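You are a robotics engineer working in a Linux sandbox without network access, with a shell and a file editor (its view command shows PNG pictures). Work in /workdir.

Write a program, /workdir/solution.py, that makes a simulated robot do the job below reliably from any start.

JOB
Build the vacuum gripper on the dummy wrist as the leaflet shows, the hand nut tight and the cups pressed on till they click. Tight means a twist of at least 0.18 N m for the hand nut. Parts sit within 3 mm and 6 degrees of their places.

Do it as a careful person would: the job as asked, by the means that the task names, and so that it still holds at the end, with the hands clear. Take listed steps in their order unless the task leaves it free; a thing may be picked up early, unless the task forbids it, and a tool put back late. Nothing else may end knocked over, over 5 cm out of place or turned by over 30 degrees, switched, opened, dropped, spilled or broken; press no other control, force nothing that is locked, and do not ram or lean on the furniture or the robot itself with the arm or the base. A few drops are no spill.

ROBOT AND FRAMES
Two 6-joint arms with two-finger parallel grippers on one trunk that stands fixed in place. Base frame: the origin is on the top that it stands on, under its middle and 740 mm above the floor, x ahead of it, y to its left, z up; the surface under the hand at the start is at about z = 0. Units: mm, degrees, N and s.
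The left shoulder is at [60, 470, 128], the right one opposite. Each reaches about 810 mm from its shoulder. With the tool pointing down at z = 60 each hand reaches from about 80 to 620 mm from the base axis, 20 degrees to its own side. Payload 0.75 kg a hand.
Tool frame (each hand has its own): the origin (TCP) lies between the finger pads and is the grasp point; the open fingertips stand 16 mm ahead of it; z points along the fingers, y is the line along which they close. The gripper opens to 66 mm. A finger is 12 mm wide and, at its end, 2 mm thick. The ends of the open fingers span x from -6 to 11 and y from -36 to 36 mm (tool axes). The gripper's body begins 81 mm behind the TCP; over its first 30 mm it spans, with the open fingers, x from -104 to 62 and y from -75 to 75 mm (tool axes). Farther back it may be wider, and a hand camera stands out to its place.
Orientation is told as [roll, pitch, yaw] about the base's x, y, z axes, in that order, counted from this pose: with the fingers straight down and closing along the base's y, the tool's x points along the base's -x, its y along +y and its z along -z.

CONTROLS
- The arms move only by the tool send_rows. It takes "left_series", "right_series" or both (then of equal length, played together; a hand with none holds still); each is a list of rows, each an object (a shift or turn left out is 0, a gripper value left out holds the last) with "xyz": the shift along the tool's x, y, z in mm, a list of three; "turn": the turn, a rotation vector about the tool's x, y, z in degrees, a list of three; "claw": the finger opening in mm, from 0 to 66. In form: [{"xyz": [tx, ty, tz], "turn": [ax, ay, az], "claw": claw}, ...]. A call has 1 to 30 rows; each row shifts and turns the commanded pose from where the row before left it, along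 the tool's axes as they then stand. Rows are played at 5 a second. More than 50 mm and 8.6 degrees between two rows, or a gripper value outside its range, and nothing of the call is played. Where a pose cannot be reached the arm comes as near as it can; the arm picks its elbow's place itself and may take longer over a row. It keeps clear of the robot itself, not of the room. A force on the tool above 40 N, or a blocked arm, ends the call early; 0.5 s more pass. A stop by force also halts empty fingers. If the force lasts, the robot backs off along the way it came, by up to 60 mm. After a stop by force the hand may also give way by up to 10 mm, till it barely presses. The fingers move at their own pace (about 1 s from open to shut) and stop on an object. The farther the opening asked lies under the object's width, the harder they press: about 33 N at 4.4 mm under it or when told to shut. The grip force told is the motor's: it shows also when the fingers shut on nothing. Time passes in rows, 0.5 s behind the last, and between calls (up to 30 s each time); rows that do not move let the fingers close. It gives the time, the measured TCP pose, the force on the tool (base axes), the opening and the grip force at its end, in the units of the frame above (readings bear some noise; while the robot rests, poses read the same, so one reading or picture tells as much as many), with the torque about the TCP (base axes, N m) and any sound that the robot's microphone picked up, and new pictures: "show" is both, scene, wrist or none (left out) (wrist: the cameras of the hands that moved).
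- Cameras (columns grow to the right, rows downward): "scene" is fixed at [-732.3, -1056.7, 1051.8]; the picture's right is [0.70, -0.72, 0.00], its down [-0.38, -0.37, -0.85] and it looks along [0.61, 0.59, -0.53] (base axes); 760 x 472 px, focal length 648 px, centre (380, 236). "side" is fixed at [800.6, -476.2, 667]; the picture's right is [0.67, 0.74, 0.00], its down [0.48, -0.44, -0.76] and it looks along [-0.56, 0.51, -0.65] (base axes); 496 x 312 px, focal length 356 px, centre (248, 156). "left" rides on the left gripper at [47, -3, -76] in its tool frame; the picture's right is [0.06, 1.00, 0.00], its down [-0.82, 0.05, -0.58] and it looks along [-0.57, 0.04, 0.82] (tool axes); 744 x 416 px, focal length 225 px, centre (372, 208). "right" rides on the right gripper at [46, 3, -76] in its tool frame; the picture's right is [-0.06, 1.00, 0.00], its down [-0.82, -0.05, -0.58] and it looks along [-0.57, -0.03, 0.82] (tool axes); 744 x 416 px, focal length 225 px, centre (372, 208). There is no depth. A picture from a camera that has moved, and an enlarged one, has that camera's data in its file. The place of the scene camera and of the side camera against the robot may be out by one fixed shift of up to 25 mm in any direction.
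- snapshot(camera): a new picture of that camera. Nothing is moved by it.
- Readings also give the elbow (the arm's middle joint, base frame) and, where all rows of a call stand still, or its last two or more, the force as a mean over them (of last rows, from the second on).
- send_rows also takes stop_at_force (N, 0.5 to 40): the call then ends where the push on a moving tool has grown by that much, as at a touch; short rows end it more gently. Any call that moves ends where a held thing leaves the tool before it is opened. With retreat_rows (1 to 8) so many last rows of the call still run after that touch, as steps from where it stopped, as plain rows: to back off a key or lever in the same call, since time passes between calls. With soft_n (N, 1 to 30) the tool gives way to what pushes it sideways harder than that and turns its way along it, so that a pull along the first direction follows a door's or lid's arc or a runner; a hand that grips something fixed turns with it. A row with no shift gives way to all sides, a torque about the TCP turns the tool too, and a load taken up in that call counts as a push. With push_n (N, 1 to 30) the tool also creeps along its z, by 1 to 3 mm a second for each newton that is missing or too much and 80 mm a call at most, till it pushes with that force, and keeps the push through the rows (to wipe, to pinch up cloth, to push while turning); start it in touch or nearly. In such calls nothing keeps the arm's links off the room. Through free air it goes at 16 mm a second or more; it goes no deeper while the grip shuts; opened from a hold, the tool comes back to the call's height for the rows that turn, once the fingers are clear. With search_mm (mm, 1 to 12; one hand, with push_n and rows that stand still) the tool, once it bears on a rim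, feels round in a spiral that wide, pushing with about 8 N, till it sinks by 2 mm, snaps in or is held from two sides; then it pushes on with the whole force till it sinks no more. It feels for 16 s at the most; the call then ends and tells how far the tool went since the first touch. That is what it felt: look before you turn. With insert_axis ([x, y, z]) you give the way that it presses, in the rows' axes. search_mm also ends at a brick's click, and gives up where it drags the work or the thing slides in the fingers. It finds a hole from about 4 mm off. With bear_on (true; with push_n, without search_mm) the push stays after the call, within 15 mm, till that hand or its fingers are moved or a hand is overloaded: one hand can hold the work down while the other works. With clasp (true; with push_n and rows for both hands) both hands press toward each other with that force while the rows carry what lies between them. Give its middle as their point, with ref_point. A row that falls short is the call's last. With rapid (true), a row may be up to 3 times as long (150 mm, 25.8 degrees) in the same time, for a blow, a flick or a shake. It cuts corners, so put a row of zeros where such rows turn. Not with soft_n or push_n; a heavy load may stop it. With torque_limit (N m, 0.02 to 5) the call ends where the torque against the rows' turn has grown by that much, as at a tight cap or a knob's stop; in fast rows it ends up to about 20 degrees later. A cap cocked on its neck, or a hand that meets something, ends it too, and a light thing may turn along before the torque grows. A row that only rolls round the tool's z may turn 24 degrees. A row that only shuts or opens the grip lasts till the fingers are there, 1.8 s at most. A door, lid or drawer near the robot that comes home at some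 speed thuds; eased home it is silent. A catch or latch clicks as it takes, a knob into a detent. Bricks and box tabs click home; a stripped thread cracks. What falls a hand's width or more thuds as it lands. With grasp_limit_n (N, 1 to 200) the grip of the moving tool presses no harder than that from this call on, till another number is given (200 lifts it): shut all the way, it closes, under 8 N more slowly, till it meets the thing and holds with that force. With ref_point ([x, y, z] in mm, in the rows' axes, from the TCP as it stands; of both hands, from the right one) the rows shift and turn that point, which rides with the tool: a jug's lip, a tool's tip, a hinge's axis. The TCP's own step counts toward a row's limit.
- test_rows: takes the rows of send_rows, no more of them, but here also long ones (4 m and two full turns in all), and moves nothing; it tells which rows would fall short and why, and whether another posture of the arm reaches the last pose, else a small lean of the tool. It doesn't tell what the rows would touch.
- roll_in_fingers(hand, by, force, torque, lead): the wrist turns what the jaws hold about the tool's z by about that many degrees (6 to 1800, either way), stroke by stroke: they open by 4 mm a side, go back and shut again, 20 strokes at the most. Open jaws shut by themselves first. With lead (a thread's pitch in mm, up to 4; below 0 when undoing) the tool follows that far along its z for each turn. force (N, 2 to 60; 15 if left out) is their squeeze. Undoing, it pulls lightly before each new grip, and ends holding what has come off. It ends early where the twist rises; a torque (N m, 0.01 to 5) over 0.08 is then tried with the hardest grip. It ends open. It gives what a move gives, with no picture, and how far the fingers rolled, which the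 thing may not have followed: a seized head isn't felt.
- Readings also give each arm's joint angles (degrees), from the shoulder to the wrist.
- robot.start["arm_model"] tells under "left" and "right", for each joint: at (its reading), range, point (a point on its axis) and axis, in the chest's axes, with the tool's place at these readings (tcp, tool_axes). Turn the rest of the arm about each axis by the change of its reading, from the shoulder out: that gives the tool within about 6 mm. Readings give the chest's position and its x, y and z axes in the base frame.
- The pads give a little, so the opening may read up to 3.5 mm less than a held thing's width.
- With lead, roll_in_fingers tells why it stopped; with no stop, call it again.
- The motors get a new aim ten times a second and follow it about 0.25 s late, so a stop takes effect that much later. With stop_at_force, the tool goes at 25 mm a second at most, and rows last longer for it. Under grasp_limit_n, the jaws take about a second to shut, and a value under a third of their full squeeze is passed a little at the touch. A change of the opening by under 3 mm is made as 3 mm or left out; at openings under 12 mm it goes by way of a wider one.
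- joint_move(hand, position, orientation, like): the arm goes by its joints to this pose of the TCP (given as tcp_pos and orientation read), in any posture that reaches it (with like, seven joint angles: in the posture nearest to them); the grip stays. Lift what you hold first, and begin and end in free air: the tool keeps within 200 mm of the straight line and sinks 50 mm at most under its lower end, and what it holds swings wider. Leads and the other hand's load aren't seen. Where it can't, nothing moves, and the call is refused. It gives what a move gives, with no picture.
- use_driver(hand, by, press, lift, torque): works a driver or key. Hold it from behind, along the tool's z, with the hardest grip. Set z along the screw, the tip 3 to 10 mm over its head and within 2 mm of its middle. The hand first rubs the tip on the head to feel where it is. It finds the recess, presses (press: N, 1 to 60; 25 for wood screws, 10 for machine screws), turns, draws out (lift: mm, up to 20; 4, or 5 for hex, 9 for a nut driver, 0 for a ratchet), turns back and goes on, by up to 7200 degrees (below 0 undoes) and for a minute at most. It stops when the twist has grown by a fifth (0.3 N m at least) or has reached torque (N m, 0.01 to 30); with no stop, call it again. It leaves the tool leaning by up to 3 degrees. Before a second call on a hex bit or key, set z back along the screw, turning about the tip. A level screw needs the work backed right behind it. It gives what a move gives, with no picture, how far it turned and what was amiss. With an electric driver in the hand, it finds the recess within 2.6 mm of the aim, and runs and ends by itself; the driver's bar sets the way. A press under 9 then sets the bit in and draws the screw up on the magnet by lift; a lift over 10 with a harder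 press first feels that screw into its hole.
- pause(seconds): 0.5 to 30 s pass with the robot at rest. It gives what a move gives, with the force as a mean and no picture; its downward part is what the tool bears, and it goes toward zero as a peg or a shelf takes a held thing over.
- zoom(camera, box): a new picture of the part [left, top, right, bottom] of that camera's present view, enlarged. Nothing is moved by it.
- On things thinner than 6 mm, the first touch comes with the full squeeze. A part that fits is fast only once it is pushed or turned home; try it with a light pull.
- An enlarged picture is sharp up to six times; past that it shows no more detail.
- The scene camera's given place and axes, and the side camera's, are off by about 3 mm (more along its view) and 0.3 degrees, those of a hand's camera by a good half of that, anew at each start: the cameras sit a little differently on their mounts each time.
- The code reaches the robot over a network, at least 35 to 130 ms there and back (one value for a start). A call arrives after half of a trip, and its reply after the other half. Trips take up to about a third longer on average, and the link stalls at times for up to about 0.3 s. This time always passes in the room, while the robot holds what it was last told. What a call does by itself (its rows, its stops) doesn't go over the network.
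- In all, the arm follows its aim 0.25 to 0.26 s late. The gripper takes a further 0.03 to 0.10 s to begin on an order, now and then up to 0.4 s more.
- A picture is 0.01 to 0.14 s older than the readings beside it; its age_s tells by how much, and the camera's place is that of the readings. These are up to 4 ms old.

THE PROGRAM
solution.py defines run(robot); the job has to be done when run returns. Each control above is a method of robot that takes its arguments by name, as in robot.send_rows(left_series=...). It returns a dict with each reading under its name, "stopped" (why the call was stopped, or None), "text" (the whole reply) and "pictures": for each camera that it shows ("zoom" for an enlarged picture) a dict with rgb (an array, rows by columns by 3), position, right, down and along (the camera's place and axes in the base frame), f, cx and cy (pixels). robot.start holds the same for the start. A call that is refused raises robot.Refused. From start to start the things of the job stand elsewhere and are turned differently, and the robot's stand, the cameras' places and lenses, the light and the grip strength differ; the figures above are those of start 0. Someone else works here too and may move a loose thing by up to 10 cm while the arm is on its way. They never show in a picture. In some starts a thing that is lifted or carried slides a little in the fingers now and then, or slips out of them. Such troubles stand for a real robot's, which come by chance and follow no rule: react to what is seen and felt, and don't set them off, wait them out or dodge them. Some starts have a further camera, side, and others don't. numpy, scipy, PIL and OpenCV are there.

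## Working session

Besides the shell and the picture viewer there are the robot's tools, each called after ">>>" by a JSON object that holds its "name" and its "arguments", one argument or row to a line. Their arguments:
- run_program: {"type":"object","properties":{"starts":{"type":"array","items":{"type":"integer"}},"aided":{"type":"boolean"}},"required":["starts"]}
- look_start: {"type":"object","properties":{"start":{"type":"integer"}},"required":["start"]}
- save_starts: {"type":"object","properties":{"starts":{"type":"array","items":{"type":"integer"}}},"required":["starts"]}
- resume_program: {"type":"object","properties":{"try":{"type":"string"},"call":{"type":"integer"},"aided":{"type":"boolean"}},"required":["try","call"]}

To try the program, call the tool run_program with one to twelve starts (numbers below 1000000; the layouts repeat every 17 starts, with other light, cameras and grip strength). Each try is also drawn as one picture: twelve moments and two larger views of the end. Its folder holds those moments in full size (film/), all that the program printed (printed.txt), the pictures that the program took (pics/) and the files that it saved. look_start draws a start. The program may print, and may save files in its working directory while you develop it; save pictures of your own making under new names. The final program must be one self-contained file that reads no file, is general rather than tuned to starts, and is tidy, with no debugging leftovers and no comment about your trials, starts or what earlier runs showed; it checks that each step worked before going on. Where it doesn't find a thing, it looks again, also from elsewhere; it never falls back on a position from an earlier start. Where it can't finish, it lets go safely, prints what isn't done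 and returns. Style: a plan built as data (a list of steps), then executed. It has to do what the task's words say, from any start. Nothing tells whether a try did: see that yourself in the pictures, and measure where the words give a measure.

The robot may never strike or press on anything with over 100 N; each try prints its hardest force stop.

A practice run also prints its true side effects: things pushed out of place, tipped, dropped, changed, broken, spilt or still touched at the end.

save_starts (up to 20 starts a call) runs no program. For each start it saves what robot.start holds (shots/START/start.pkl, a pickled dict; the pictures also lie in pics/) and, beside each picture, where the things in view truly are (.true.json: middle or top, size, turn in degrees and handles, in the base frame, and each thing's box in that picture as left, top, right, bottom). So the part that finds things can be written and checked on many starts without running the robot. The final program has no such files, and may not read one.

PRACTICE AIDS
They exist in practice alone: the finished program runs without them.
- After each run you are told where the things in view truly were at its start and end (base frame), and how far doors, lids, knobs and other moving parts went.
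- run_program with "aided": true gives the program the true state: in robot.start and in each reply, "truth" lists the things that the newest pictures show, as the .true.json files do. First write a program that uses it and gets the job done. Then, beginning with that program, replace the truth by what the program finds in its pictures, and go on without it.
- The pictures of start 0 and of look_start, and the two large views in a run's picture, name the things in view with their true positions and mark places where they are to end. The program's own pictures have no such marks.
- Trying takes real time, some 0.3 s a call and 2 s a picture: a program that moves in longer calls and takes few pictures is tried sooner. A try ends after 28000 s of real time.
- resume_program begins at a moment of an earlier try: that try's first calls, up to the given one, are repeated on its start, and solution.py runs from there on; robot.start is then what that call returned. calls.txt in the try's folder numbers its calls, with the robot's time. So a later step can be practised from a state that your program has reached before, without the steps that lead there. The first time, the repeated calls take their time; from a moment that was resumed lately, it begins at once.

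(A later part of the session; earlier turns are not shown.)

```bash
cd /workdir; cat dev/p7_job.py
```

```text
# ---------------------------------------------------------------- the job

ORDER = ([(ADAPTER, 0.0), (MANIFOLD, 0.0)] + [(STEM, x) for x in SOCKETS] + [(STRIP, 0.0), (NUT, 0.0)]
         + [(CUP, x) for x in SOCKETS])
LEANS = (0, 10, 20, 28, 36, 44)
ROLL_END = 155.0
TIGHT = 0.3
# where to aim the strip, in turn: toward the arm's foot (a push makes the arm creep outward), sideways, and turned
STRIP_AIMS = ((1.2, 0, 0), (2.2, 0, 0), (1.2, 0, 0.8), (1.2, 0, -0.8), (0, 0, 0), (1.2, 1.2, 0), (1.2, -1.2, 0))

Move = collections.namedtuple("Move", "thing arm pick place cost room")


def still(rows):
    return [{}] * rows


def wound_back(side, T):
    """The pose with the last joint turned back for a whole stroke."""
    return T @ turn(z=-ROLL_END - inverse(side, T)[5])


def plumb(T):
    return pose(swing(T[:3, 2], -UP) @ T[:3, :3], T[:3, 3])


def cheapest(moves):
    return min(filter(None, moves), key=lambda move: move.cost, default=None)


class Job(Bench):

    # ------------------------------------------------------------ choosing a grip

    def repeats(self, T):
        """How often about this hand pose has been tried already."""
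        return sum(np.less(apart(T, before), (15, 20)).all() for before in self.tried)

    def best_hold(self, arm, kind, X, grip, cloud, rise):
        """The cheapest hand pose for a part at X that can go straight up by rise: cost, room, pose."""
        options = []
        for spin in range(0, 360, 15 if kind.round and not lies(X) else 180):
            T = X @ turn(z=spin) @ grip
            low, high = posture(arm.side, T), posture(arm.side, shift(z=rise) @ T)
            if low is not None and high is not None and tilt_of(T) > 115:
                stretch = max(48 - min(low[2], high[2]), 0) + max(20 - min(low[4], high[4]), 0)
                options.append((0.15 * stretch + 0.03 * abs(low[3]) + 0.006 * abs(low[5]) + 3 * self.repeats(T), T))
        best = (math.inf, -math.inf, None)
        cloud = cloud[np.abs(cloud - X[:3, 3] - 100 * UP).max(1) < 300]
        for cost, T in sorted(options, key=lambda option: option[0]):
            if cost > best[0]:
                break
            room = room_along(climb(arm.side, T, 24.0), kind.opening, cloud)
            cost += 0.06 * max(14 - room, 0) ** 2
            if room >= 1 and cost < best[0]:
                best = cost, room, T
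        return best

    def plan_move(self, thing, X, rise=20.0, mounted=None, leans=LEANS):
        """The cheapest arm and grip that take a thing from where it is to X, or None."""
        kind, best = thing.kind, None
        cloud = self.obstacles(thing, mounted)
        above = apply(inv(thing.X), cloud[cloud[:, 2] > thing.cloud[:, 2].max()])
        if thing.upright and kind.shape.distance(above * (1, 1, 0.05)) < 1:
            return None
        tilts = tilt_of(thing.X), tilt_of(X)
        if max(tilts) > 30:
            leans = [np.mean(tilts) + more for more in (0, -5, 5, -10, 10)]
        ways = (0, 90) if kind is ADAPTER else (0,)
        for across, lean, sign, arm in itertools.product(ways, leans, (1, -1), self.arms):
            slants = [abs(tilt - lean) for tilt in tilts]
            depth = min(kind.deepest(thing.X, slants[0]), kind.deepest(X, slants[1]))
            cost = 0.025 * (sum(slants) + 2 * across)
            if depth < 0.5 or lean == 0 > sign or best and cost > best.cost:
                continue
            grip = turn(z=across) @ kind.grip(sign * lean, depth)
            taking, room, pick = self.best_hold(arm, kind, thing.X, grip, cloud, 20)
            if pick is None or best and cost + taking > best.cost:
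                continue
            putting, _, place = self.best_hold(arm, kind, X, grip, cloud, rise)
            if place is not None and not (best and cost + taking + putting > best.cost):
                best = Move(thing, arm, pick, place, cost + taking + putting, room)
        return best

    def plan_mount(self, thing, x, mounted=None, leaning=False):
        """A round part is fitted with plumb fingers if at all possible: a leaning wrist gives way under a push."""
        kind = thing.kind
        if not thing.upright:
            return None
        leans = LEANS if not kind.round or leaning and kind is not NUT else (0,)
        move = self.plan_move(thing, self.seat(kind, x), kind.lift + 16, mounted, leans)
        return move._replace(place=wound_back(move.arm.side, move.place)) if move and kind is NUT else move

    def choose(self, kind, x):
        """The best loose part for this place; looks for one, or stands one up within reach, if need be."""
        for _ in range(5):
            loose = [thing for thing in self.things if thing.kind is kind]
            loose = [thing for thing in loose if thing.middle[2] > ADAPTER.seat] or loose
            move = cheapest(self.plan_mount(thing, x) for thing in loose)
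            if not loose:
                self.search(kind)
            elif move or not any(self.move_aside(thing, x) for thing in loose):
                move = move or cheapest(self.plan_mount(thing, x, leaning=True) for thing in loose)
                if move:
                    return move
                self.make_room(loose[0])
        raise Trouble("no %s is within reach" % kind.name)

    # ------------------------------------------------------------ taking a part and putting it down

    def take(self, move):
        arm, thing, kind = move.arm, move.thing, move.thing.kind
        in_hand = inv(move.pick) @ thing.X
        self.tried.append(move.pick)
        self.use(arm)
        arm.claw(kind.opening)
        self.travel(arm, raised(arm.side, move.pick, thing.cloud[:, 2].max() - move.pick[2, 3] + FINGERTIP + 22))
        was = thing.middle
        there = self.recheck(arm, thing)
        if not there or np.linalg.norm(thing.middle - was) > 6 + move.room / 2:
            if not there:
                self.things.remove(thing)
                self.look_round(arm, kind, was)
            raise Trouble("the %s is no longer where it was" % kind.name)
        grip = thing.X @ inv(in_hand)
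        over = raised(arm.side, grip, arm.T[2, 3] - grip[2, 3] - 8)
        arm.follow(arm.line(over) + arm.line(shift(z=10) @ grip, 8.0, over))
        arm.sink(grip, (4, 0))
        arm.settle(grip, in_hand @ shift(z=kind.grip_z), (1.5, 1.5, 1.2, 1.2, 2.0), 2)
        if arm.force[2] > 7:
            arm.ease()
        arm.held, arm.in_hand = thing, inv(arm.T) @ thing.X
        self.things.remove(thing)
        arm.claw(0)
        if not self.grips(arm):
            raise Trouble("the %s was not gripped" % kind.name)

    def grips(self, arm):
        kind = arm.held.kind
        return (0.45 if kind is CUP else 0.7) * kind.width - 2 < arm.gap < kind.width + 2

    def tool_for(self, arm, X, like):
        """The tool pose that brings the held part to X, spun about the part's axis to be near the pose like."""
        spin = yaw_of(inv(X) @ like @ arm.in_hand)
        return X @ turn(z=spin if arm.held.kind.round else 180 * round(spin / 180)) @ inv(arm.in_hand)

    def let_go(self, arm, rise, opening=None):
        arm.claw(opening or arm.held.kind.opening)
        arm.held = None
        arm.rise(rise)

    def set_down(self, arm, X, place):
        """Stand the held part on the table at X."""
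        thing = arm.held
        self.travel(arm, raised(arm.side, place, 30))
        self.sight_held(arm)
        goal = self.tool_for(arm, X, place)
        arm.sink(goal, (12, 5))
        arm.settle(goal, arm.in_hand, (4, 4, 1, 1, 3), 2)
        arm.lower(goal, force=7)
        arm.ease()
        thing.X = shift(*(arm.T @ arm.in_hand - X)[:2, 3]) @ X
        self.leave(arm)

    def leave(self, arm, opening=None):
        """Let go of a part that rests on the table, and see where it has come to be."""
        thing = arm.held
        self.let_go(arm, thing.cloud[:, 2].max() + 15, opening)
        self.things.append(thing)
        if not self.recheck(arm, thing):
            self.things.remove(thing)
            self.look_round(arm, thing.kind, thing.middle)

    def bare_spots(self, thing, far_from=None):
        """Places on the table with room for this thing, the handiest first; if asked, far from another thing."""
        cloud = self.obstacles(thing, ORDER)
        spots = np.array(list(itertools.product(range(120, 421, 20), range(-360, 361, 20))), float)
        if far_from is not None:
            spots = spots[cKDTree(far_from.cloud[:, :2]).query(spots)[0] > 90]
        room = cKDTree(cloud[cloud[:, 2] < 150, :2]).query(spots)[0] - thing.kind.size[0] / 2
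        cost = (np.linalg.norm(spots - thing.X[:2, 3], axis=1) + 8 * np.maximum(60 - room, 0)
                + np.linalg.norm(spots - self.reckoning.wrist()[:2, 3], axis=1))
        return [spots[k] for k in np.argsort(cost) if room[k] > min(25, room.max() - 5)]

    def move_aside(self, thing, x, far_from=None):
        """Move a part to a bare spot, and upright or one step nearer to that, so that it can go on to its place."""
        kind, spots = thing.kind, self.bare_spots(thing, far_from)
        goals = [standing(*spot, yaw_of(thing.X)) for spot in spots[:120:3] if tilt_of(thing.X) < 150]
        if kind.round and not thing.upright:
            goals = goals[::3] + [standing(*spot, yaw) @ kind.rests[1]
                                  for spot in spots[:90:9] for yaw in range(0, 360, 45)]
        best = None
        for number, X in enumerate(goals):
            if best and best[0] < 0.15 * number + 1:
                break
            move = self.plan_move(thing, X)
            if move is None:
                continue
            was, thing.X = thing.X, X
            if thing.upright:
                onward = self.plan_mount(thing, x, ORDER[:ORDER.index((kind, x))])
            else:
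                onward = self.plan_move(thing, standing(*thing.middle[:2]))
            thing.X = was
            if onward and onward.room > (10 if kind.round and not lies(X) else 2):
                cost = move.cost + onward.cost + 0.15 * number
                best = best if best and best[0] < cost else (cost, move, X)
        if best:
            _, move, X = best
            self.take(move)
            move.arm.rise(15)
            self.set_down(move.arm, X, move.place)
        return bool(best)

    def next_place(self, thing):
        """The nearest of the free places for this kind of part."""
        free = [x for kind, x in ORDER if kind is thing.kind and (kind, x) not in self.mounted]
        if not free:
            self.things.remove(thing)
            raise Trouble("there is one %s too many" % thing.kind.name)
        return min(free, key=lambda x: np.linalg.norm(self.seat(thing.kind, x)[:3, 3] - thing.middle))

    def ways_out(self, thing, cloud):
        """Free ways along the table for a part, at right angles to jaws that can close on it: cost, heading, shift."""
        kind = thing.kind
        others = cKDTree(cloud[:, :2])
        cloud = cloud[cloud[:, 2] > thing.cloud[:, 2].min() + 5]
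        least = min(kind.shape.distance(apply(inv(shift(z=4) @ thing.X), cloud)), 0) - 2
        for heading in yaw_of(thing.X) + np.arange(0, 360, 15 if kind.round else 90 if kind is ADAPTER else 180):
            for far in range(15, 181, 15):
                way = rot_z(heading)[:, 0] * far
                if kind.shape.distance(apply(inv(shift(*way + 4 * UP) @ thing.X), cloud)) < least:
                    break
                rim, middle = (others.query((points + way)[:, :2])[0].min() for points in (thing.cloud, [thing.middle]))
                if far % 30 == 0 and rim > 8 and in_work_area(thing.middle + way):
                    yield 0.02 * far + 0.1 * (max(40 - rim, 0) + max(75 - middle, 0)), heading, way

    def plan_draw(self, thing):
        """The best way to reach in low for a part, or for a bar's end, and draw it out: arm, pose, opening, shift."""
        kind, best = thing.kind, (math.inf, None)
        cloud = self.obstacles(thing)
        cloud = cloud[np.abs(cloud - thing.middle).max(1) < 450]
        for cost, heading, way in sorted(self.ways_out(thing, cloud), key=lambda option: option[0]):
            opening = min(np.ptp(thing.cloud @ rot_z(heading)[:, 1]) + 14, 66)
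            ends = (0, 40, 80) if kind.long else (0,)
            for end, lean, flip, arm in itertools.product(ends, (0, 15, 30, 40, 48), (1, -1), self.arms):
                at = apply(thing.X, (end * np.sign(way @ thing.X[:3, 0]), 0, kind.shape.middle))
                depth = min(5, (at[2] - 1.5 - 6 * math.sin(math.radians(lean))) / math.cos(math.radians(lean)))
                T = hand_at(*at, heading + 90 + 90 * flip, flip * lean) @ shift(-kind.pad, 0, depth - FINGERTIP)
                path = [shift(*way * s + 4 * UP) @ T for s in np.linspace(0, 1, 6)]
                total = cost + 0.02 * lean + 3 * self.repeats(T)
                if total > best[0] or depth < -1 or any(posture(arm.side, P, 2) is None for P in path):
                    continue
                room = room_along([T] + path + climb(arm.side, path[-1], 24.0), opening, cloud)
                total += 0.06 * max(10 - room, 0) ** 2
                if room >= 1 and total < best[0]:
                    best = total, (arm, T, opening, way)
        return best[1]

    def draw_out(self, thing):
        """Draw a part that cannot be lifted where it is into the open; whether there was a way."""
        plan = self.plan_draw(thing)
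        if plan is None:
            return False
        arm, grip, opening, way = plan
        self.tried.append(grip)
        self.use(arm)
        arm.claw(opening)
        self.travel(arm, shift(*way + 15 * UP) @ grip)
        arm.sink(shift(*way) @ grip, (8, 4))
        arm.slide(shift(z=4) @ grip, 8.0, free=False)
        arm.sink(grip, (0,), free=False)
        arm.held, arm.in_hand = thing, inv(arm.T) @ thing.X
        self.things.remove(thing)
        arm.claw(0)
        arm.slide(shift(z=4) @ grip, 4.0, free=False)
        arm.slide(shift(*way + 4 * UP) @ grip, 8.0, free=False)
        down = shift(*way - thing.cloud[:, 2].min() * UP)
        arm.lower(down @ grip, force=7)
        arm.ease()
        thing.X = down @ thing.X
        self.leave(arm, opening)
        return True

    def make_room(self, thing):
        """For a part that the hand cannot get at: move a small neighbour away, or draw the part out."""
        def gap(other):
            return thing.kind.shape.distance(apply(inv(thing.X), other.cloud))

        near = sorted((t for t in self.things if t.kind.round and t is not thing and gap(t) < 45), key=gap)
        if not (any(self.move_aside(t, self.next_place(t), thing) for t in near) or self.draw_out(thing)):
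            self.things = [t for t in self.things if t.kind is REST]
            self.survey()
            raise Trouble("the %s cannot be reached" % thing.kind.name)

    def clear_site(self):
        """Move away the small parts that the build would come to overhang or crowd."""
        def in_the_way(thing):
            along, across, _ = np.abs(apply(inv(self.reckoning.wrist()), thing.cloud)).min(0)
            return thing.kind.round and along < 125 and across < 32

        for _ in range(8):
            if not any(self.move_aside(t, self.next_place(t)) for t in self.things[:] if in_the_way(t)):
                return

    # ------------------------------------------------------------ fitting a part

    def height(self, arm, goal):
        """How far the held part is above its seat."""
        return (arm.T @ arm.in_hand)[2, 3] - (goal @ arm.in_hand)[2, 3]

    def astray(self, arm, goal):
        """How far the held part is beside its seat."""
        return np.linalg.norm(((arm.T - goal) @ arm.in_hand)[:2, 3])

    def line_up(self, move, x):
        """Bring the part just over its first touch, by sight; the tool's pose with the part seated."""
        arm, kind = move.arm, move.thing.kind
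        view_from = shift(z=kind.lift + 18) @ self.tool_for(arm, self.seat(kind, x), move.place)
        if not kind.round:
            aside = self.reckoning.wrist()[:3, 1] * (kind.width / 2 + 38)
            view_from = shift(*aside * -np.sign(aside[0])) @ view_from
        self.travel(arm, raised(arm.side, view_from, 0))
        seen = self.sight_held(arm)
        askew = tilt_of(move.place @ arm.in_hand)
        if not seen or askew > 12 or kind is NUT and (askew > 8 or abs(arm.in_hand[0, 3]) > 3.5):
            raise Trouble("the %s has shifted in the fingers" % kind.name)
        X = self.sight_site(arm, x)
        entry = apply(X, (x, 0, kind.seat + kind.lift))
        goal = self.tool_for(arm, standing(*entry[:2], yaw_of(X), entry[2] - kind.lift), move.place)
        arm.slide(shift(z=kind.lift + 18) @ goal)
        arm.sink(goal, kind.lift + np.array([12, 7, 4]))
        arm.settle(goal, arm.in_hand, (0.8, 0.8, 1.0, 1.0, 0.7))
        return goal

    def slip_on(self, arm, goal, play):
        """Lower the part lightly, and feel for the hole where it stops; whether it came within play of its seat."""
        kind = arm.held.kind
        arm.lower(goal, kind.lift - 5)
        if self.height(arm, goal) > play:
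            arm.press(9, still(3), search_mm=3)
        if not kind.round and play < self.height(arm, goal) < kind.lift - 6:
            up = arm.T[:3, :3].T @ UP
            arm.press(7, [{"turn": (up * a).tolist()} for a in [0.5] * 6 + [-0.5] * 12 + [0.5] * 6 + [0] * 6])
        return self.height(arm, goal) < play and self.astray(arm, goal) < 4.5

    def thread_on(self, arm, goal):
        """Lower the strip over the stems, lifting it and trying close by where it catches; whether it is down."""
        seated = goal @ arm.in_hand
        inward = unit((SHOULDER[arm.side] - seated[:3, 3]) * (1, 1, 0))
        for back, aside, spin in STRIP_AIMS:
            aim = shift(*back * inward + aside * np.cross(UP, inward)) @ seated @ turn(z=spin) @ inv(arm.in_hand)
            arm.sink(aim, [arm.over(aim) - 2], free=False)
            arm.settle(aim, arm.in_hand, (0.7, 0.7, 1.0, 1.0, 0.5), 2)
            arm.lower(aim, STRIP.lift - 12, 9)
            if self.height(arm, goal) < 2.5:
                return self.astray(arm, goal) < 4.5
            arm.ease()
            arm.rise(8)
        return False

    def click_on(self, arm, goal):
        """Push the held cup harder and harder till it clicks or the fingers slide; whether it is on its stem."""
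        if not self.slip_on(arm, goal, 3.5):
            return False
        on_stem = (arm.T @ arm.in_hand - goal @ arm.in_hand)[:2, 3]
        for force in (12, 18, 23, 28):
            if not arm.clicked and self.height(arm, goal) > -6 and self.astray(arm, goal) < 6:
                arm.bear(shift(*on_stem, self.height(arm, goal)) @ goal, arm.in_hand, force)
        arm.ease()
        if arm.clicked:
            return True
        return self.sight_held(arm) and self.astray(arm, goal) < 4 and tilt_of(arm.T @ arm.in_hand) < 8

    def press_cup(self, arm, X):
        """Press with the fingertips on a cup that sits on its stem, till it clicks."""
        tip = shift(CUP.pad, 0, FINGERTIP)
        goal = pose(plumb(arm.T)[:3, :3], apply(X, (0, 0, CUP.size[2]))) @ inv(tip)
        arm.claw(14)
        self.travel(arm, shift(z=18) @ goal)
        arm.sink(goal, (10, 4))
        arm.settle(goal, tip, (1, 1, 1, 1, 5))
        arm.lower(goal)
        for force in (16, 22, 27, 32):
            if not arm.clicked and arm.over(goal) > -8:
                arm.bear(shift(z=arm.over(goal)) @ goal, tip, force)
        arm.ease()
        arm.rise(30)
        arm.claw(CUP.opening)

    def start_nut(self, arm, goal, feel):
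        """Set the nut on the stud and give it a first turn; whether it then holds against a light pull."""
        arm.lower(goal)
        if feel:
            arm.press(4, still(3), search_mm=2)
            arm.sink(arm.T, (-5,), free=False)
        arm.roll(ROLL_END)
        return arm.tug()

    def sits(self, kind, x, X):
        """Whether a part at X is at its place; the nut may still be high on the stud."""
        off = (X - self.seat(kind, x)) @ (0, 0, kind.shape.middle, 1)
        return math.hypot(*off[:2]) < 4.5 and off[2] < (10 if kind is NUT else 3.5) and tilt_of(X) < 6

    def put_on(self, move, x):
        """Carry the gripped part to its place and fit it there."""
        arm, kind = move.arm, move.thing.kind
        arm.rise(15)
        for attempt in range(6):
            goal = self.line_up(move, x)
            arm.clicked = False
            if kind is NUT:
                on = self.start_nut(arm, goal, attempt % 2)
            elif kind is STRIP:
                on = self.thread_on(arm, goal)
            else:
                on = self.click_on(arm, goal) if kind is CUP else self.slip_on(arm, goal, 2.5)
            arm.ease()
            if on:
                return
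            arm.rise(kind.lift + 20 - self.height(arm, goal))
        raise Trouble("the %s does not go on" % kind.name)

    def mount(self, kind, x):
        """Take a part, fit it at its place unless it is fast there already, let go and see that it sits."""
        move = self.choose(kind, x)
        arm = move.arm
        self.take(move)
        fast = kind in (NUT, CUP) and self.sits(kind, x, move.thing.X) and arm.tug()
        if not fast:
            self.put_on(move, x)
        self.let_go(arm, kind.size[2] + 20)
        X = self.sight_seated(arm, kind, x)
        if X is not None and kind is CUP and not (fast or arm.clicked):
            self.press_cup(arm, X)
            X = self.sight_seated(arm, kind, x)
        if X is not None and not self.sits(kind, x, X):
            self.sight_site(arm, x, [(kind.shape, X)])
            X = self.sight_seated(arm, kind, x)
        if X is None:
            self.look_round(arm, kind, self.seat(kind, x)[:3, 3])
            raise Trouble("the %s is not at its place" % kind.name)
        if not self.sits(kind, x, X) or kind is CUP and not (fast or arm.clicked):
            self.things.append(Thing(kind, X))
            raise Trouble("the %s does not sit right" % kind.name)
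        self.mounted.append((kind, x))

    def turn_nut(self, arm, at):
        """Run the nut down stroke by stroke, then turn on in small steps till it is tight."""
        snug = False
        for _ in range(16):
            arm.roll(-ROLL_END)
            for _ in range(2):
                if np.linalg.norm(arm.T[:3, 3] - at) > 2.2:
                    arm.slide(pose(plumb(arm.T)[:3, :3], at), 3.0)
            arm.claw(0)
            if abs(arm.gap - NUT.width) > 5:
                raise Trouble("the hand nut is not between the fingers")
            if snug or arm.roll(ROLL_END, 16.0, torque_limit=0.12):
                twists = [0.0]
                while len(twists) < 30 and arm.aim[5] < ROLL_END + 10:
                    arm.roll(arm.aim[5] + 3)
                    twists.append(arm.twisting())
                    if min(twists[-2:]) > TIGHT:
                        return
            snug = arm.twisting() > 0.12
            arm.claw(NUT.opening)
        raise Trouble("the hand nut does not get tight")

    def tighten(self):
        """Screw the started nut down till it is tight, and see that it then sits on the strip."""
        if (NUT, 0) not in self.mounted:
            self.mount(NUT, 0.0)
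        cloud, grip = self.obstacles(mounted=ORDER[:ORDER.index((NUT, 0))]), NUT.grip(0, 3.0)
        holds = [(self.best_hold(arm, NUT, self.seat(NUT, 0), grip, cloud, 25), arm) for arm in self.arms]
        (_, _, T), arm = min(holds, key=lambda hold: hold[0][0])
        if T is None:
            raise Trouble("neither hand reaches the hand nut")
        self.use(arm)
        arm.claw(NUT.opening)
        self.travel(arm, raised(arm.side, wound_back(arm.side, T), 36))
        X = self.sight_seated(arm, NUT, 0)
        if X is None:
            self.mounted.remove((NUT, 0))
            self.look_round(arm, NUT, T[:3, 3])
            raise Trouble("the hand nut is not on the stud")
        T = wound_back(arm.side, pose(T[:3, :3], (*X[:2, 3], T[2, 3])))
        self.travel(arm, shift(z=22) @ T)
        arm.sink(T, (10, 4, 0))
        self.turn_nut(arm, T[:3, 3])
        arm.ease()
        arm.claw(NUT.opening)
        arm.rise(38)
        self.sight_site(arm, 0)
        X = self.sight_seated(arm, NUT, 0)
        if X is None or X[2, 3] > NUT.seat + 2.5:
            raise Trouble("the hand nut is not down on the strip")

    # ------------------------------------------------------------ after trouble

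    def put_away(self, arm):
        """Put the held part on a bare spot, as nearly upright as the way that it sits in the fingers allows."""
        thing, kind = arm.held, arm.held.kind
        self.sight_held(arm)
        grip = inv(arm.in_hand)
        to_plumb = rotvec(swing(grip[:3, 2], -UP))
        cloud, spots = self.obstacles(), self.bare_spots(thing)[:200:4]
        for share, spot in itertools.product((0, 0.2, 0.5, 1), spots):
            rest = turn(*share * to_plumb)
            lowest = apply(rest, [*kind.shape.cloud, apply(grip, (0, 0, FINGERTIP + 1))])[:, 2].min()
            for yaw in (yaw_of(thing.X),) if kind.long else (0, 45, 90, 135):
                X = standing(*spot, yaw, -lowest) @ rest
                place = self.best_hold(arm, kind, X, grip, cloud, 30)[2]
                if place is not None:
                    return self.set_down(arm, X, place)
        raise Trouble("there is no room to put the %s down" % kind.name)

    def recover(self):
        """Get the working hand empty and clear."""
        arm = self.busy
        if arm is None:
            return
        arm.rest()
        thing, at = arm.held, arm.T[:3, 3]
        up = max(CARRY_HEIGHT - 30 - at[2], 5)
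        if thing is None:
            if arm.squeezing:
                arm.claw(min(arm.gap + 14, 66))
        elif self.grips(arm):
            arm.rise(up)
            self.put_away(arm)
        else:
            self.let_go(arm, up)
            self.look_round(arm, thing.kind, at)

    def clear_hands(self):
        for arm in sorted(self.arms, key=lambda a: a is not self.busy):
            self.park(arm)


Step = collections.namedtuple("Step", "name action arguments")


def fitting(kind, x=0.0):
    return Step("fit the %s" % kind.name + (" at %+.0f mm" % x if x else ""), Job.mount, (kind, x))


PLAN = [Step("find the dummy wrist", Job.calibrate, ()),
        Step("find the leaflet", Job.find_leaflet, ()),
        Step("find the parts", Job.survey, ()),
        Step("clear the site", Job.clear_site, ()),
        fitting(ADAPTER),
        fitting(MANIFOLD),
        *[fitting(STEM, x) for x in SOCKETS],
        fitting(STRIP),
        fitting(NUT),
        Step("tighten the hand nut", Job.tighten, ()),
        *[fitting(CUP, x) for x in SOCKETS],
        Step("clear the hands", Job.clear_hands, ())]


def carry_out(job, step, tries=8):
    """Do a step, starting it afresh after trouble; whether it got done."""
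    troubled = False
    for _ in range(tries):
        try:
            if troubled:
                job.recover()
            step.action(job, *step.arguments)
            return True
        except (Trouble, job.robot.Refused) as trouble:
            print("%s: %s" % (step.name, trouble))
            troubled = True
    return False


def run(robot):
    job = Job(robot)
    for number, step in enumerate(PLAN):
        if not carry_out(job, step):
            carry_out(job, Step("let go", Job.recover, ()), 2)
            carry_out(job, PLAN[-1], 2)
            print("Not done:", "; ".join(left.name for left in PLAN[number:-1]))
            return
    print("The vacuum gripper is built.")
```

```bash
cd /workdir; cat dev/t_foot.py; cat dev/t_325.py; cat dev/dbg.py; cat dev/e66.py | head -30; tail -60 runs/075*/printed.txt
```

```text
import re
def run(robot):
    job=Job(robot)
    for arm in job.arms: job.park(arm); arm.rest()
    arm=job.arms[1]
    job.travel(arm,hand_at(300,-420,150,10,-20))
    out=[]; t0=time.time()
    for heading in (20,):
     u=np.array([math.cos(math.radians(heading)),math.sin(math.radians(heading)),0])
     for gap in (44,):
      arm.claw(gap)
      for z in (18,60,100,140):
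       for lean,side in ((0,0),(15,0),(28,0),(36,0),(44,0),(55,0),(0,30),(0,-30),(25,30),(25,-30),(0,45),(25,45)):
        line=[]
        for spin in (0,45,90,135,180-12,-45,-90,-135):
            def P(r): return standing(*(SHOULDER['right']+r*u)[:2],heading,z)@turn(y=lean)@turn(x=side)@turn(z=spin)@pose(TOOL_DOWN)
            rs=np.arange(235,85,-6.0)
            qs=[inverse('right',P(r)) for r in rs]
            ok=[posture('right',P(r)) is not None for r in rs]
            if not ok[0]: line.append('  -'); continue
            n=ok.index(False) if False in ok else len(ok)
            rows=arm.rows([qs[0]],12.0); k0=len(rows)
            for a,b in zip(rs[:n-1],rs[1:n]):
                d=twist(inv(P(a))@P(b)); rows.append({'xyz':d[:3].tolist()})
            txt=robot.test_rows(right_series=rows[:30])['text']
            out.append((z,lean,side,spin,k0,[P(r) for r in rs[:n]],txt))
            m=re.search(r'row (\d+): ([^;]*); short by ([\d.]+)',txt)
            line.append('%3.0f%s'%(rs[int(m[1])-k0]+float(m[3]),'b' if 'body' in m[2] else '?') if m and int(m[1])>=k0 else ('<%3.0f'%rs[min(n-1,30-k0)] if not m else 'st'))
        _print(z,lean,side,line)
    for o in out[:1]+out[30:32]: _print(o[:5],o[-1][:900])
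    pickle.dump(out,open('probe.pkl','wb'))


def run(robot):
    robot=Counting(robot); job=restore(robot,pickle.load(open('/workdir/runs/071_start325/state_manifold.pkl','rb')))
    try:
        for a in job.arms: a.take(robot.start); a.rest()
        job.busy=job.arms[0]; job.things=[t for t in job.things if t.kind is not MANIFOLD]
        job.look_round(job.busy,MANIFOLD,job.busy.T[:3,3])
        for step in PLAN[5:]:
            if not carry_out(job,step): break
    except Exception as e: note(traceback.format_exc()); print('EXC',repr(e))
    finish(robot)
    _print(''.join(l[:150]+'\n' for l in open('log.txt').read().split('\n') if 'DRAW' in l or 'TAKE' in l))


# ---- development only
import pickle,time,traceback,os
np.set_printoptions(precision=2,suppress=True,linewidth=200)
_LOG=open('log.txt','w',buffering=1); VIEWS=[]; CALLS=[0]
def note(*a): _LOG.write(' '.join(map(str,(f'[{CALLS[0]}]',)+a))+'\n')
class Counting:
    def __init__(s,robot,n=0): s._r=robot; s.start=robot.start; s.Refused=robot.Refused; CALLS[0]=n
    def __getattr__(s,name):
        f=getattr(s._r,name)
        def g(**k):
            r=f(**k); CALLS[0]+=1
            if name not in('zoom','snapshot'):
                extra=[l for l in r.get('text','').split('\n') if l and not l.startswith(('left','right','chest','time','truth','picture','stops so far'))]
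                extra+=[f'{a}: {b}' for a,b in r.items() if not a.startswith(('left','right','chest','time','truth','picture','text','stopped','stops so far')) and not any(l.startswith(a) for l in extra)]
                if extra or name not in('send_rows','joint_move') or (len(k)>1 and name!='joint_move'):
                    note('  ',name,{a:b for a,b in k.items() if 'series' not in a and a not in('position','orientation','insert_axis')},'t',r.get('time'),' / '.join(extra).replace('; the commanded pose is now the measured one',' [cmd=meas]'))
            return r
        return g
def xyz(X): return '(%.1f %.1f %.1f | %.1f tilt %.1f)'%(*X[:3,3],yaw_of(X),angle_between(X[:3,2],UP))
_look=Arm.look
def look(s,*a,**k):
    v=_look(s,*a,**k); v.n=CALLS[0]
    VIEWS.append(dict(n=CALLS[0],h=s.side,q=v.q,jpg=cv2.imencode('.webp',v.rgb,[cv2.IMWRITE_WEBP_QUALITY,101])[1],f=v.f,centre=v.centre,T=v.T,tool=s.T,gap=s.gap,fits=[])); v.rec=VIEWS[-1]
    return v
Arm.look=look
_locate=locate
def shape_name(sh):
    for k in KINDS+(WRIST,):
        if k.shape is sh or k.shape is getattr(sh,'shape',0): return k.name
    return 'leaflet' if sh is globals().get('LEAFLET') else 'build'
def locate(view,shape,guesses,*a,**k):
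    f=_locate(view,shape,guesses,*a,**k); d=twist(inv(guesses[0])@f.X)
    note('   fit',shape_name(shape),'score %.2f n %d'%(f.score,f.count),xyz(f.X),'moved',d.round(1),'sd',None if f.covariance is None else np.sqrt(np.diag(f.covariance)).round(2))
    if hasattr(view,'rec'):
        others=a[2] if len(a)>2 else k.get('others',())
        view.rec['fits'].append((shape_name(shape),f.score,inv(view.T)@f.X,seen_edges(view,shape,f.X,others,shape.step)[1].astype(np.float32)))
    return f
_observe=Reckoning.observe
def observe(s,arm,view,shape,fit,level=None):
    b=arm.T; ok=_observe(s,arm,view,shape,fit,level)
    note('   obs',arm.side,'ok' if ok else 'REJECTED','tool moved',(arm.T-b)[:3,3].round(1),'dq',s.offsets(arm.side).round(1),'cam',s.mount_shift(arm.side)[:3,3].round(1),'wrist',s.x[30:].round(1))
    return ok
Reckoning.observe=observe
def finish(robot):
    pickle.dump((robot.start.get('truth'),VIEWS),open('views.pkl','wb')); pickle.dump(FOLLOWS,open('follows.pkl','wb'))
BYNAME={k.name:k for k in KINDS+(REST,)}
def save(job,name):
    st=dict(n=CALLS[0],K=dict(job.reckoning.__dict__),things=[(t.kind.name,t.X) for t in job.things],mounted=[(k.name,x) for k,x in job.mounted],
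      job={k:v for k,v in job.__dict__.items() if k not in('robot','reckoning','arms','things','mounted','busy')},busy=job.busy and job.busy.side,
      arms=[({k:v for k,v in a.__dict__.items() if k not in('robot','reckoning','held','reply','picture','rest','sink')},a.held and (a.held.kind.name,a.held.X)) for a in job.arms])
    pickle.dump(st,open(f'state_{name}.pkl','wb')); note('STATE',name)
def restore(robot,st):
    job=Job.__new__(Job); job.robot=robot; job.reckoning=Reckoning(); job.reckoning.__dict__.update(st['K']); job.__dict__.update(st['job'])
    job.things=[Thing(BYNAME[k],X) for k,X in st['things']]; job.mounted=[(BYNAME[m[0]],m[1]) for m in st['mounted']]; job.arms=[]
    for d,held in st['arms']:
        a=Arm.__new__(Arm); a.__dict__.update(d); a.robot,a.reckoning,a.held=robot,job.reckoning,held and Thing(BYNAME[held[0]],held[1]); job.arms.append(a); a.reply=robot.start
    job.busy=next((a for a in job.arms if a.side==st['busy']),None); CALLS[0]=st['n']
    return job
def where(arm,goal,frame,tag=''):
    A,B=goal@frame,arm.T@frame; d=np.r_[(B-A)[:3,3],rotvec(B[:3,:3]@A[:3,:3].T)]
    note('  ',tag,'off',d.round(2),'F',arm.force.round(1),'lag',(arm.q-arm.aim).round(2),'gap',arm.gap)
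_take=Job.take
def take(s,m):
    note('TAKE',m.thing.kind.name,m.arm.side,'slant %.0f %.0f'%(180-tilt_of(m.pick),180-tilt_of(m.place)),'cost %.1f room %.1f'%(m.cost,m.room),xyz(m.thing.X),'q',inverse(m.arm.side,m.pick).round(0),inverse(m.arm.side,m.place).round(0)); _take(s,m); note('   gap',m.arm.gap)
Job.take=take
_plan_draw=Job.plan_draw
def plan_draw(s,t):
    p=_plan_draw(s,t); note('DRAW',t.kind.name,xyz(t.X),p and (p[0].side,p[1][:3,3].round(),'slant %.0f'%(180-tilt_of(p[1])),inverse(p[0].side,p[1]).round(),round(p[2]),p[3].round())); return p
Job.plan_draw=plan_draw
_leave=Job.leave
def leave(s,arm,*a):
    note('   leave gap',arm.gap,'F',arm.force); _leave(s,arm,*a)
Job.leave=leave
_settle=Arm.settle
def settle(s,goal,frame,*a,**k):
    n=CALLS[0]; r=_settle(s,goal,frame,*a,**k); where(s,goal,frame,'settled in %d'%(CALLS[0]-n)); return r
Arm.settle=settle
_press=Arm.press
def press(s,*a,**k):
    F=s.in_hand if s.held else shift(0,0,FINGERTIP); T=s.T; rest=s.rest; seen=[]
    def r(): seen.append((s.T,s.force)); rest()
    s.rest=r
    try: _press(s,*a,**k)
    finally: del s.rest
    U,f=seen[0]; note('   pressed',((U@F)-(T@F))[:3,3].round(1),'at',xyz(U@F),'F',f,'gap',s.gap,'rest',((s.T@F)-(U@F))[:3,3].round(1),s.force)
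Arm.press=press
FOLLOWS=[]
_follow=Arm.follow
def follow(s,readings,pace=1.0,free=True,**k):
    import sys
    rec=dict(n=CALLS[0],side=s.side,q0=s.q,aim0=s.aim,path=np.array(readings),lag=s.sag.copy(),free=free,held=s.held and s.held.kind.name,by=sys._getframe(1).f_code.co_name)
    rest=s.rest
    def r():
        note('   SHORT by',rec['by'],'from',rec['q0'].round(1),'to',rec['path'][-1].round(1),'got',s.q.round(1),'aim',s.aim.round(1),'F',s.force,'joints',s.reply[s.side+'_joint angles'],'tcp',s.reply[s.side+'_tcp_pos'],'\n',rec['path'].round(0),'\n',s.reply['text'][-700:]); rest()
    had='rest' in s.__dict__; s.rest=r
    try: _follow(s,readings,pace,free,**k)
    finally:
        if had: s.rest=rest
        else: del s.rest
        rec.update(q=s.q,aim=s.aim,F=s.force); FOLLOWS.append(rec)
Arm.follow=follow
_lower=Arm.lower
def lower(s,goal,*a,**kk):
    F=s.in_hand if s.held else shift(0,0,FINGERTIP); seq=[]; sink=s.sink
    def k(*b,**c): sink(*b,**c); d=((s.T-goal)@F)[:3,3]; seq.append('%.0f(%.1f,%.1f)'%(d[2],d[0],d[1]))
    s.sink=k
    try: _lower(s,goal,*a,**kk)
    finally: del s.sink
    note('   lowered',' '.join(seq),'F',s.force,'tilt %.1f'%tilt_of(s.T@F))
Arm.lower=lower
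_bear=Arm.bear
def bear(s,T,F,force):
    _bear(s,T,F,force); where(s,T,F,'bear %d'%force)
Arm.bear=bear
_roll=Arm.roll
def roll(s,*a,**k):
    r=_roll(s,*a,**k); note('   roll q6 %.0f'%s.q[5],r,'tw %.2f'%s.twisting(),xyz(s.T@shift(0,0,FINGERTIP)@turn(x=180)),'gap',s.gap); return r
Arm.roll=roll
_carry_out=carry_out
def carry_out(job,step,*a):
    save(job,step.name.replace('fit the ','').replace(' mm','').replace(' at ','').replace(' ','_')); return _carry_out(job,step,*a)
_print=print
def print(*a): note('PRINT',*a); _print(f'[{CALLS[0]}]',*a)
_run=run
def run(robot):
    robot=Counting(robot)
    try: _run(robot)
    except Exception as e: note(traceback.format_exc()); print('EXC',repr(e))
    finish(robot)
def run_from(robot,path,first):
    robot=Counting(robot); job=restore(robot,pickle.load(open('/workdir/runs/'+path,'rb')))
    try:
        for step in PLAN[next(i for i,s in enumerate(PLAN) if first in s.name):]:
            if not carry_out(job,step): break
    except Exception as e: note(traceback.format_exc()); print('EXC',repr(e))
    finish(robot)
def edit(name,*pairs):
    p='/workdir/dev/%s.py'%name; s=open(p).read()
    for a,b in pairs:
        assert s.count(a)==1,(name,a)
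        s=s.replace(a,b)
    open(p,'w').write(s)
edit('p7_job',('''    def bare_spots(self, thing):
        """Places on the table with room for this thing, the handiest first."""
        cloud = self.obstacles(thing, ORDER)
        spots = np.array(list(itertools.product(range(120, 421, 20), range(-360, 361, 20))), float)
''','''    def bare_spots(self, thing, far_from=None):
        """Places on the table with room for this thing, the handiest first; if asked, far from another thing."""
        cloud = self.obstacles(thing, ORDER)
        spots = np.array(list(itertools.product(range(120, 421, 20), range(-360, 361, 20))), float)
        if far_from is not None:
            spots = spots[cKDTree(far_from.cloud[:, :2]).query(spots)[0] > 90]
'''),
('''    def move_aside(self, thing, x):
''','''    def move_aside(self, thing, x, far_from=None):
'''),
('''        kind, spots = thing.kind, self.bare_spots(thing)
''','''        kind, spots = thing.kind, self.bare_spots(thing, far_from)
'''),
('''any(self.move_aside(t, self.next_place(t)) for t in near)''','''any(self.move_aside(t, self.next_place(t), thing) for t in near)'''),
('''def carry_out(job, step, tries=6):''','''def carry_out(job, step, tries=8):'''),
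)
edit('p4_arm',('''        self.heard += "".join(line for line in reply.get("text", "").splitlines() if line.startswith("heard"))
''','''        self.heard += "".join(line for line in reply.get("text", "").splitlines() if line.startswith("heard"))
'''))
18 0 0 ['143b', '170b', '166b', '164b', '163b', '165b', '166b', '170b']
18 15 0 ['128b', '155b', '153b', '150b', '126b', '151b', '152b', '154b']
18 28 0 ['123b', '142b', '144b', '134b', '118b', '137b', '143b', '141b']
18 36 0 ['122b', '141b', '143b', '131b', '115b', '136b', '143b', '138b']
18 44 0 ['120b', '142b', '142b', '132b', '114b', '137b', '141b', '138b']
18 55 0 ['116b', '138b', '140b', '129b', '113b', '135b', '140b', '134b']
18 0 30 ['160b', '165b', '176b', '  -', '153b', '154b', '175b', '165b']
18 0 -30 ['167b', '164b', '184b', '169b', '173b', '170b', '184b', '  -']
18 25 30 ['121b', '141b', '144b', '138b', '124b', '140b', '143b', '141b']
18 25 -30 ['123b', '147b', '147b', '142b', '122b', '144b', '148b', '147b']
18 0 45 ['161b', '161b', '176b', '153b', '194b', '153b', '175b', '160b']
18 25 45 ['127b', '140b', '145b', '<223', '126b', '142b', '144b', '140b']
60 0 0 ['131b', '155b', '156b', '150b', '134b', '150b', '157b', '156b']
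60 15 0 ['129b', '148b', '149b', '141b', '123b', '142b', '148b', '148b']
60 28 0 ['132b', '145b', '146b', '135b', '124b', '141b', '146b', '141b']
60 36 0 ['133b', '145b', '146b', '135b', '124b', '141b', '146b', '141b']
60 44 0 ['134b', '146b', '146b', '138b', '127b', '142b', '146b', '144b']
60 55 0 ['134b', '144b', '143b', '135b', '128b', '139b', '144b', '141b']
60 0 30 ['130b', '153b', '155b', '  -', '133b', '147b', '155b', '152b']
60 0 -30 ['131b', '158b', '161b', '150b', '130b', '151b', '159b', '  -']
60 25 30 ['131b', '142b', '146b', '140b', '  -', '145b', '144b', '137b']
60 25 -30 ['136b', '147b', '147b', '133b', '126b', '137b', '148b', '147b']
60 0 45 ['130b', '151b', '154b', '  -', '132b', '153b', '154b', '150b']
60 25 45 ['135b', '140b', '146b', '<175', '133b', '146b', '145b', '136b']
100 0 0 ['124b', '139b', '140b', '128b', '116b', '135b', '139b', '135b']
100 15 0 ['120b', '104b', ' 99b', '114b', '118b', '112b', '101b', '101b']
100 28 0 ['106b', '107b', '104b', '111b', '118b', '114b', '105b', '104b']
100 36 0 [' 95b', '110b', '109b', '114b', '119b', '117b', '110b', '107b']
100 44 0 ['107b', '114b', '112b', '119b', '122b', '121b', '113b', '113b']
100 55 0 ['< 91', '116b', '116b', '122b', '123b', '122b', '117b', '116b']
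100 0 30 ['122b', '104b', '141b', '  -', '122b', '139b', '131b', ' 99b']
100 0 -30 ['127b', '138b', '130b', '102b', '118b', '107b', '141b', '  -']
100 25 30 ['131b', '115b', '103b', '134b', '  -', '134b', '103b', '110b']
100 25 -30 ['136b', '120b', '101b', '112b', '126b', '119b', '103b', '138b']
100 0 45 ['124b', '105b', '142b', '  -', '125b', '140b', '104b', '101b']
100 25 45 ['135b', '119b', '104b', '138b', '133b', '139b', '103b', '114b']
140 0 0 ['< 91', '< 91', '< 91', '< 91', '< 91', '< 91', '< 91', '< 91']
140 15 0 ['< 91', '< 91', '< 91', '< 91', '< 91', '< 91', '< 91', '< 91']
140 28 0 ['< 91', '< 91', '< 91', '< 91', '< 91', '< 91', '< 91', '< 91']
140 36 0 ['< 91', '< 91', '< 91', '< 91', '< 91', '< 91', '< 91', '< 91']
140 44 0 ['< 91', '< 91', '< 91', '< 91', '< 91', '< 91', '< 91', '< 91']
140 55 0 ['< 91', '< 91', '< 91', '< 91', '< 91', '< 91', '< 91', '< 91']
140 0 30 ['< 91', '< 91', '< 91', '<187', '< 91', '< 91', '< 91', '< 91']
140 0 -30 ['< 91', '< 91', '< 91', '< 91', '< 91', '< 91', '< 91', '<187']
140 25 30 ['< 91', '< 91', '< 91', '< 91', '  -', '< 91', '< 91', '< 91']
140 25 -30 ['< 91', '< 91', '< 91', '< 91', '< 91', '< 91', '< 91', '< 91']
140 0 45 ['< 91', '< 91', '< 91', '  -', '< 91', '< 91', '< 91', '< 91']
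140 25 45 ['< 91', '< 91', '< 91', '<103', '  -', '< 91', '< 91', '< 91']
(18, 0, 0, 0, 1) right hand would fall short: row 17, 18, 19, 20, 21, 22, 23, 24, 25 (row 17: the arm would meet the robot's body; short by 4.0 mm and 0.0 degrees; no clear posture reaches the last pose from here)
(18, 36, 0, -90, 2) right hand would fall short: row 19, 20, 21, 22, 23, 24, 25, 26 (row 19: the arm would meet the robot's body; short by 10.0 mm and 0.0 degrees; no clear posture reaches the last pose from here)
(18, 36, 0, -135, 2) right hand would fall short: row 19, 20, 21, 22, 23, 24, 25, 26 (row 19: the arm would meet the robot's body; short by 5.0 mm and 0.0 degrees; no clear posture reaches the last pose from here)
```

```bash
cd /workdir; ls runs | tail -30; cat runs/073_start334/printed.txt; wc -l runs/073_start334/calls.txt; sed -n 470,640p runs/073_start334/calls.txt | cut -c1-150
```

```text
070_start322
070_start323
070_start324
070_start325
070_start326
070_start327
070_start328
070_start329
070_start330
070_start331
070_start332
071_start325
072_start325
073_start333
073_start334
073_start335
073_start336
073_start337
073_start338
073_start339
073_start340
073_start341
073_start342
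073_start343
073_start344
074_start317
074_start334
074_start343
074_start351
075_start334
fit the adapter: the move was stopped: stopped in row 5 (left hand): the held thing left the tool; the commanded pose is now the measured one
fit the cup at -87 mm: the arm fell short of a pose
fit the cup at -87 mm: the arm fell short of a pose
fit the cup at -87 mm: the arm fell short of a pose
fit the cup at -87 mm: the cup is no longer where it was
fit the cup at -87 mm: the arm fell short of a pose
fit the cup at -87 mm: the arm fell short of a pose
fit the cup at -87 mm: the arm fell short of a pose
fit the cup at -87 mm: the arm fell short of a pose
Not done: fit the cup at -87 mm
587 runs/073_start334/calls.txt
470 745.0 s zoom
471 746.4 s send_rows
472 747.6 s send_rows
473 748.4 s send_rows
474 749.6 s send_rows
475 750.9 s send_rows
476 752.1 s send_rows
477 753.3 s send_rows
478 754.5 s send_rows
479 755.7 s send_rows
480 757.0 s send_rows
481 758.2 s send_rows
482 759.4 s send_rows
483 760.8 s send_rows
484 761.9 s send_rows
485 762.7 s send_rows
486 764.1 s send_rows
487 766.6 s send_rows
488 766.7 s zoom
489 767.9 s send_rows
490 773.5 s send_rows
491 773.6 s zoom
492 775.5 s send_rows
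493 776.6 s send_rows
494 777.4 s send_rows
495 778.4 s send_rows
496 780.0 s send_rows
497 786.6 s send_rows
498 787.7 s send_rows
499 787.8 s zoom
500 788.3 s zoom
501 789.7 s send_rows
502 790.9 s send_rows
503 791.9 s send_rows
504 792.7 s send_rows
505 793.5 s send_rows
506 794.4 s send_rows
507 795.2 s send_rows
508 796.0 s send_rows
509 797.2 s send_rows
510 798.6 s send_rows
511 799.7 s send_rows
512 800.5 s send_rows
513 801.5 s send_rows
514 803.7 s send_rows
515 803.8 s zoom
516 816.7 s send_rows
517 822.1 s send_rows
518 823.0 s joint_move
519 823.8 s joint_move
520 844.5 s send_rows
521 851.1 s send_rows
522 854.9 s send_rows
523 855.8 s joint_move
524 856.6 s joint_move
525 879.4 s send_rows
526 886.0 s send_rows
527 892.7 s send_rows
528 894.7 s send_rows
529 895.5 s joint_move
530 896.3 s joint_move
531 921.0 s send_rows
532 927.6 s send_rows
533 930.8 s send_rows
534 930.9 s zoom
535 932.5 s send_rows
536 933.5 s send_rows
537 934.3 s send_rows
538 935.5 s send_rows
539 937.3 s send_rows
540 943.2 s send_rows
541 943.3 s zoom
542 945.2 s send_rows
543 946.3 s send_rows
544 947.1 s send_rows
545 948.0 s send_rows
546 948.8 s send_rows
547 950.0 s send_rows
548 952.4 s send_rows
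549 952.5 s zoom
550 953.5 s send_rows
551 958.5 s send_rows
552 958.6 s zoom
553 962.1 s send_rows
554 962.2 s snapshot
555 962.5 s zoom
556 963.6 s joint_move
557 970.4 s send_rows
558 977.0 s send_rows
559 978.2 s send_rows
560 978.3 s zoom
561 979.8 s send_rows
562 980.7 s joint_move
563 981.5 s joint_move
564 987.7 s send_rows
565 994.3 s send_rows
566 998.5 s send_rows
567 998.6 s zoom
568 1000.0 s send_rows
569 1000.8 s joint_move
570 1001.6 s joint_move
571 1009.5 s send_rows
572 1016.2 s send_rows
573 1020.4 s send_rows
574 1020.5 s zoom
575 1022.0 s send_rows
576 1023.7 s send_rows
577 1024.5 s joint_move
578 1025.3 s joint_move
579 1031.6 s send_rows
580 1038.2 s send_rows
581 1042.6 s send_rows
582 1042.7 s zoom
583 1043.9 s send_rows
584 1044.7 s joint_move
585 1045.5 s joint_move
586 1050.6 s send_rows
587 1051.6 s send_rows
```

```bash
cd /workdir; cat dev/p1_geom.py; ls runs/073_start336 runs/073_start336/film
```

```text
"""Build the vacuum gripper on the dummy wrist: adapter, manifold, four stems, clamp strip, hand nut, four cups.

The parts are found by fitting their shapes to the pictures of the hands' cameras. The dummy wrist and what is
already on it serve as a landmark, from which the errors of the arms' readings are learnt. Each part is looked at
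before it is taken, in the fingers, and after it is let go. The steps are listed in PLAN, at the end of the file.
"""
import collections
import functools
import itertools
import math

import cv2
import numpy as np
from scipy.spatial import ConvexHull, cKDTree
from scipy.spatial.transform import Rotation

# ---------------------------------------------------------------- poses (4 x 4, mm)

UP = np.array([0.0, 0.0, 1.0])
TOOL_DOWN = np.diag([-1.0, 1.0, -1.0])


def unit(v):
    return np.asarray(v, float) / max(np.linalg.norm(v), 1e-12)


def pose(rot=None, at=(0, 0, 0)):
    T = np.eye(4)
    if rot is not None:
        T[:3, :3] = rot
    T[:3, 3] = at
    return T


def shift(x=0.0, y=0.0, z=0.0):
    return pose(None, (x, y, z))


def rotation(vector_deg):
    return cv2.Rodrigues(np.radians(np.asarray(vector_deg, float)))[0]


def turn(x=0.0, y=0.0, z=0.0):
    return pose(rotation((x, y, z)))


def rotvec(rot):
    return Rotation.from_matrix(rot[:3, :3]).as_rotvec(degrees=True)


def inv(T):
    return pose(T[:3, :3].T, -T[:3, :3].T @ T[:3, 3])


def apply(T, points):
    return np.asarray(points, float) @ T[:3, :3].T + T[:3, 3]


def standing(x, y, yaw=0.0, z=0.0):
    return shift(x, y, z) @ turn(z=yaw)


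def yaw_of(T):
    return math.degrees(math.atan2(T[1, 0], T[0, 0]))


def angle_between(a, b):
    return math.degrees(math.atan2(np.linalg.norm(np.cross(a, b)), np.dot(a, b)))


def swing(a, b):
    """The smallest rotation that takes direction a to direction b."""
    axis = np.cross(a, b)
    if np.linalg.norm(axis) < 1e-9:
        axis = np.cross(a, (1, 0, 0) if abs(unit(a)[0]) < 0.9 else (0, 1, 0))
    return rotation(unit(axis) * angle_between(a, b))


def wrap(deg, period=360.0):
    return (deg + period / 2) % period - period / 2


def blend(A, B, s):
    rot = A[:3, :3] @ rotation(s * rotvec(A[:3, :3].T @ B[:3, :3]))
    return pose(rot, (1 - s) * A[:3, 3] + s * B[:3, 3])


def twist(T):
    """A small motion as three shifts and three turns."""
    return np.r_[T[:3, 3], rotvec(T)]


def slopes(function, x, step=0.01):
    """The derivatives of a vector function at x, a column for each input."""
    here = function(x)
    return np.array([function(x + step * e) - here for e in np.eye(len(x))]).T / step


def apart(A, B):
    """Distance (mm) and angle (degrees) between two poses."""
    return (float(np.linalg.norm(A[:3, 3] - B[:3, 3])),
            float(np.linalg.norm(rotvec(A[:3, :3].T @ B[:3, :3]))))


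# ---------------------------------------------------------------- arm kinematics

SHOULDER = {"left": np.array([60.0, 470.0, 128.0]), "right": np.array([60.0, -470.0, 128.0])}
UPPER_ARM, ELBOW_BEND, FOREARM, TOOL_LENGTH = 305.85, 11.22, 300.0, 199.8
JOINT_RANGE = np.array([[-170, 170], [-100, 66], [24, 172], [-170, 170], [8, 122], [-170, 170]], float)


def rot_y(deg):
    c, s = math.cos(math.radians(deg)), math.sin(math.radians(deg))
    return np.array([[c, 0, s], [0, 1, 0], [-s, 0, c]])


def rot_z(deg):
    c, s = math.cos(math.radians(deg)), math.sin(math.radians(deg))
    return np.array([[c, -s, 0], [s, c, 0], [0, 0, 1]])


def links(side, q):
    """Elbow, wrist centre and tool pose at the joint angles q."""
    waist = rot_z(q[0])
    elbow = SHOULDER[side] + waist @ rot_y(q[1] + ELBOW_BEND)[:, 2] * UPPER_ARM
    fore = waist @ rot_y(q[1] + q[2])
    wrist = elbow + fore[:, 2] * FOREARM
    rot = fore @ rot_z(q[3]) @ rot_y(q[4]) @ rot_z(q[5])
    return elbow, wrist, pose(rot, wrist + rot[:, 2] * TOOL_LENGTH)


def forward(side, q):
    return links(side, q)[2]


def inverse(side, T):
    """Joint angles (elbow up, wrist bent forward) for a tool pose, or None."""
    x, y, z = T[:3, 3] - T[:3, 2] * TOOL_LENGTH - SHOULDER[side]
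    out = math.hypot(x, y)
    cosine = (out * out + z * z - UPPER_ARM ** 2 - FOREARM ** 2) / (2 * UPPER_ARM * FOREARM)
    if abs(cosine) >= 1:
        return None
    bend = math.acos(cosine)
    lean = math.atan2(out, z) - math.atan2(FOREARM * math.sin(bend), UPPER_ARM + FOREARM * cosine)
    q = [math.degrees(math.atan2(y, x)), math.degrees(lean) - ELBOW_BEND, math.degrees(bend) + ELBOW_BEND]
    W = (rot_z(q[0]) @ rot_y(q[1] + q[2])).T @ T[:3, :3]
    wrist = [math.atan2(W[1, 2], W[0, 2]), math.acos(min(1.0, max(-1.0, W[2, 2]))), math.atan2(W[2, 1], -W[2, 0])]
    return np.array(q + [math.degrees(a) for a in wrist])


def posture(side, T, slack=0.0):
    """Joint angles for a tool pose, if they keep clear of the joints' ends and of a straight arm."""
    q = inverse(side, T)
    if q is None or (q < JOINT_RANGE[:, 0] + slack).any() or (q > JOINT_RANGE[:, 1] - slack).any():
        return None
    return q
runs/073_start336:
calls.txt
film
film.png
pics
printed.txt
solution.py

runs/073_start336/film:
00_0s.png
01_34s.png
02_79s.png
03_102s.png
04_132s.png
05_184s.png
06_231s.png
07_321s.png
08_401s.png
09_495s.png
10_680s.png
11_725s.png
```

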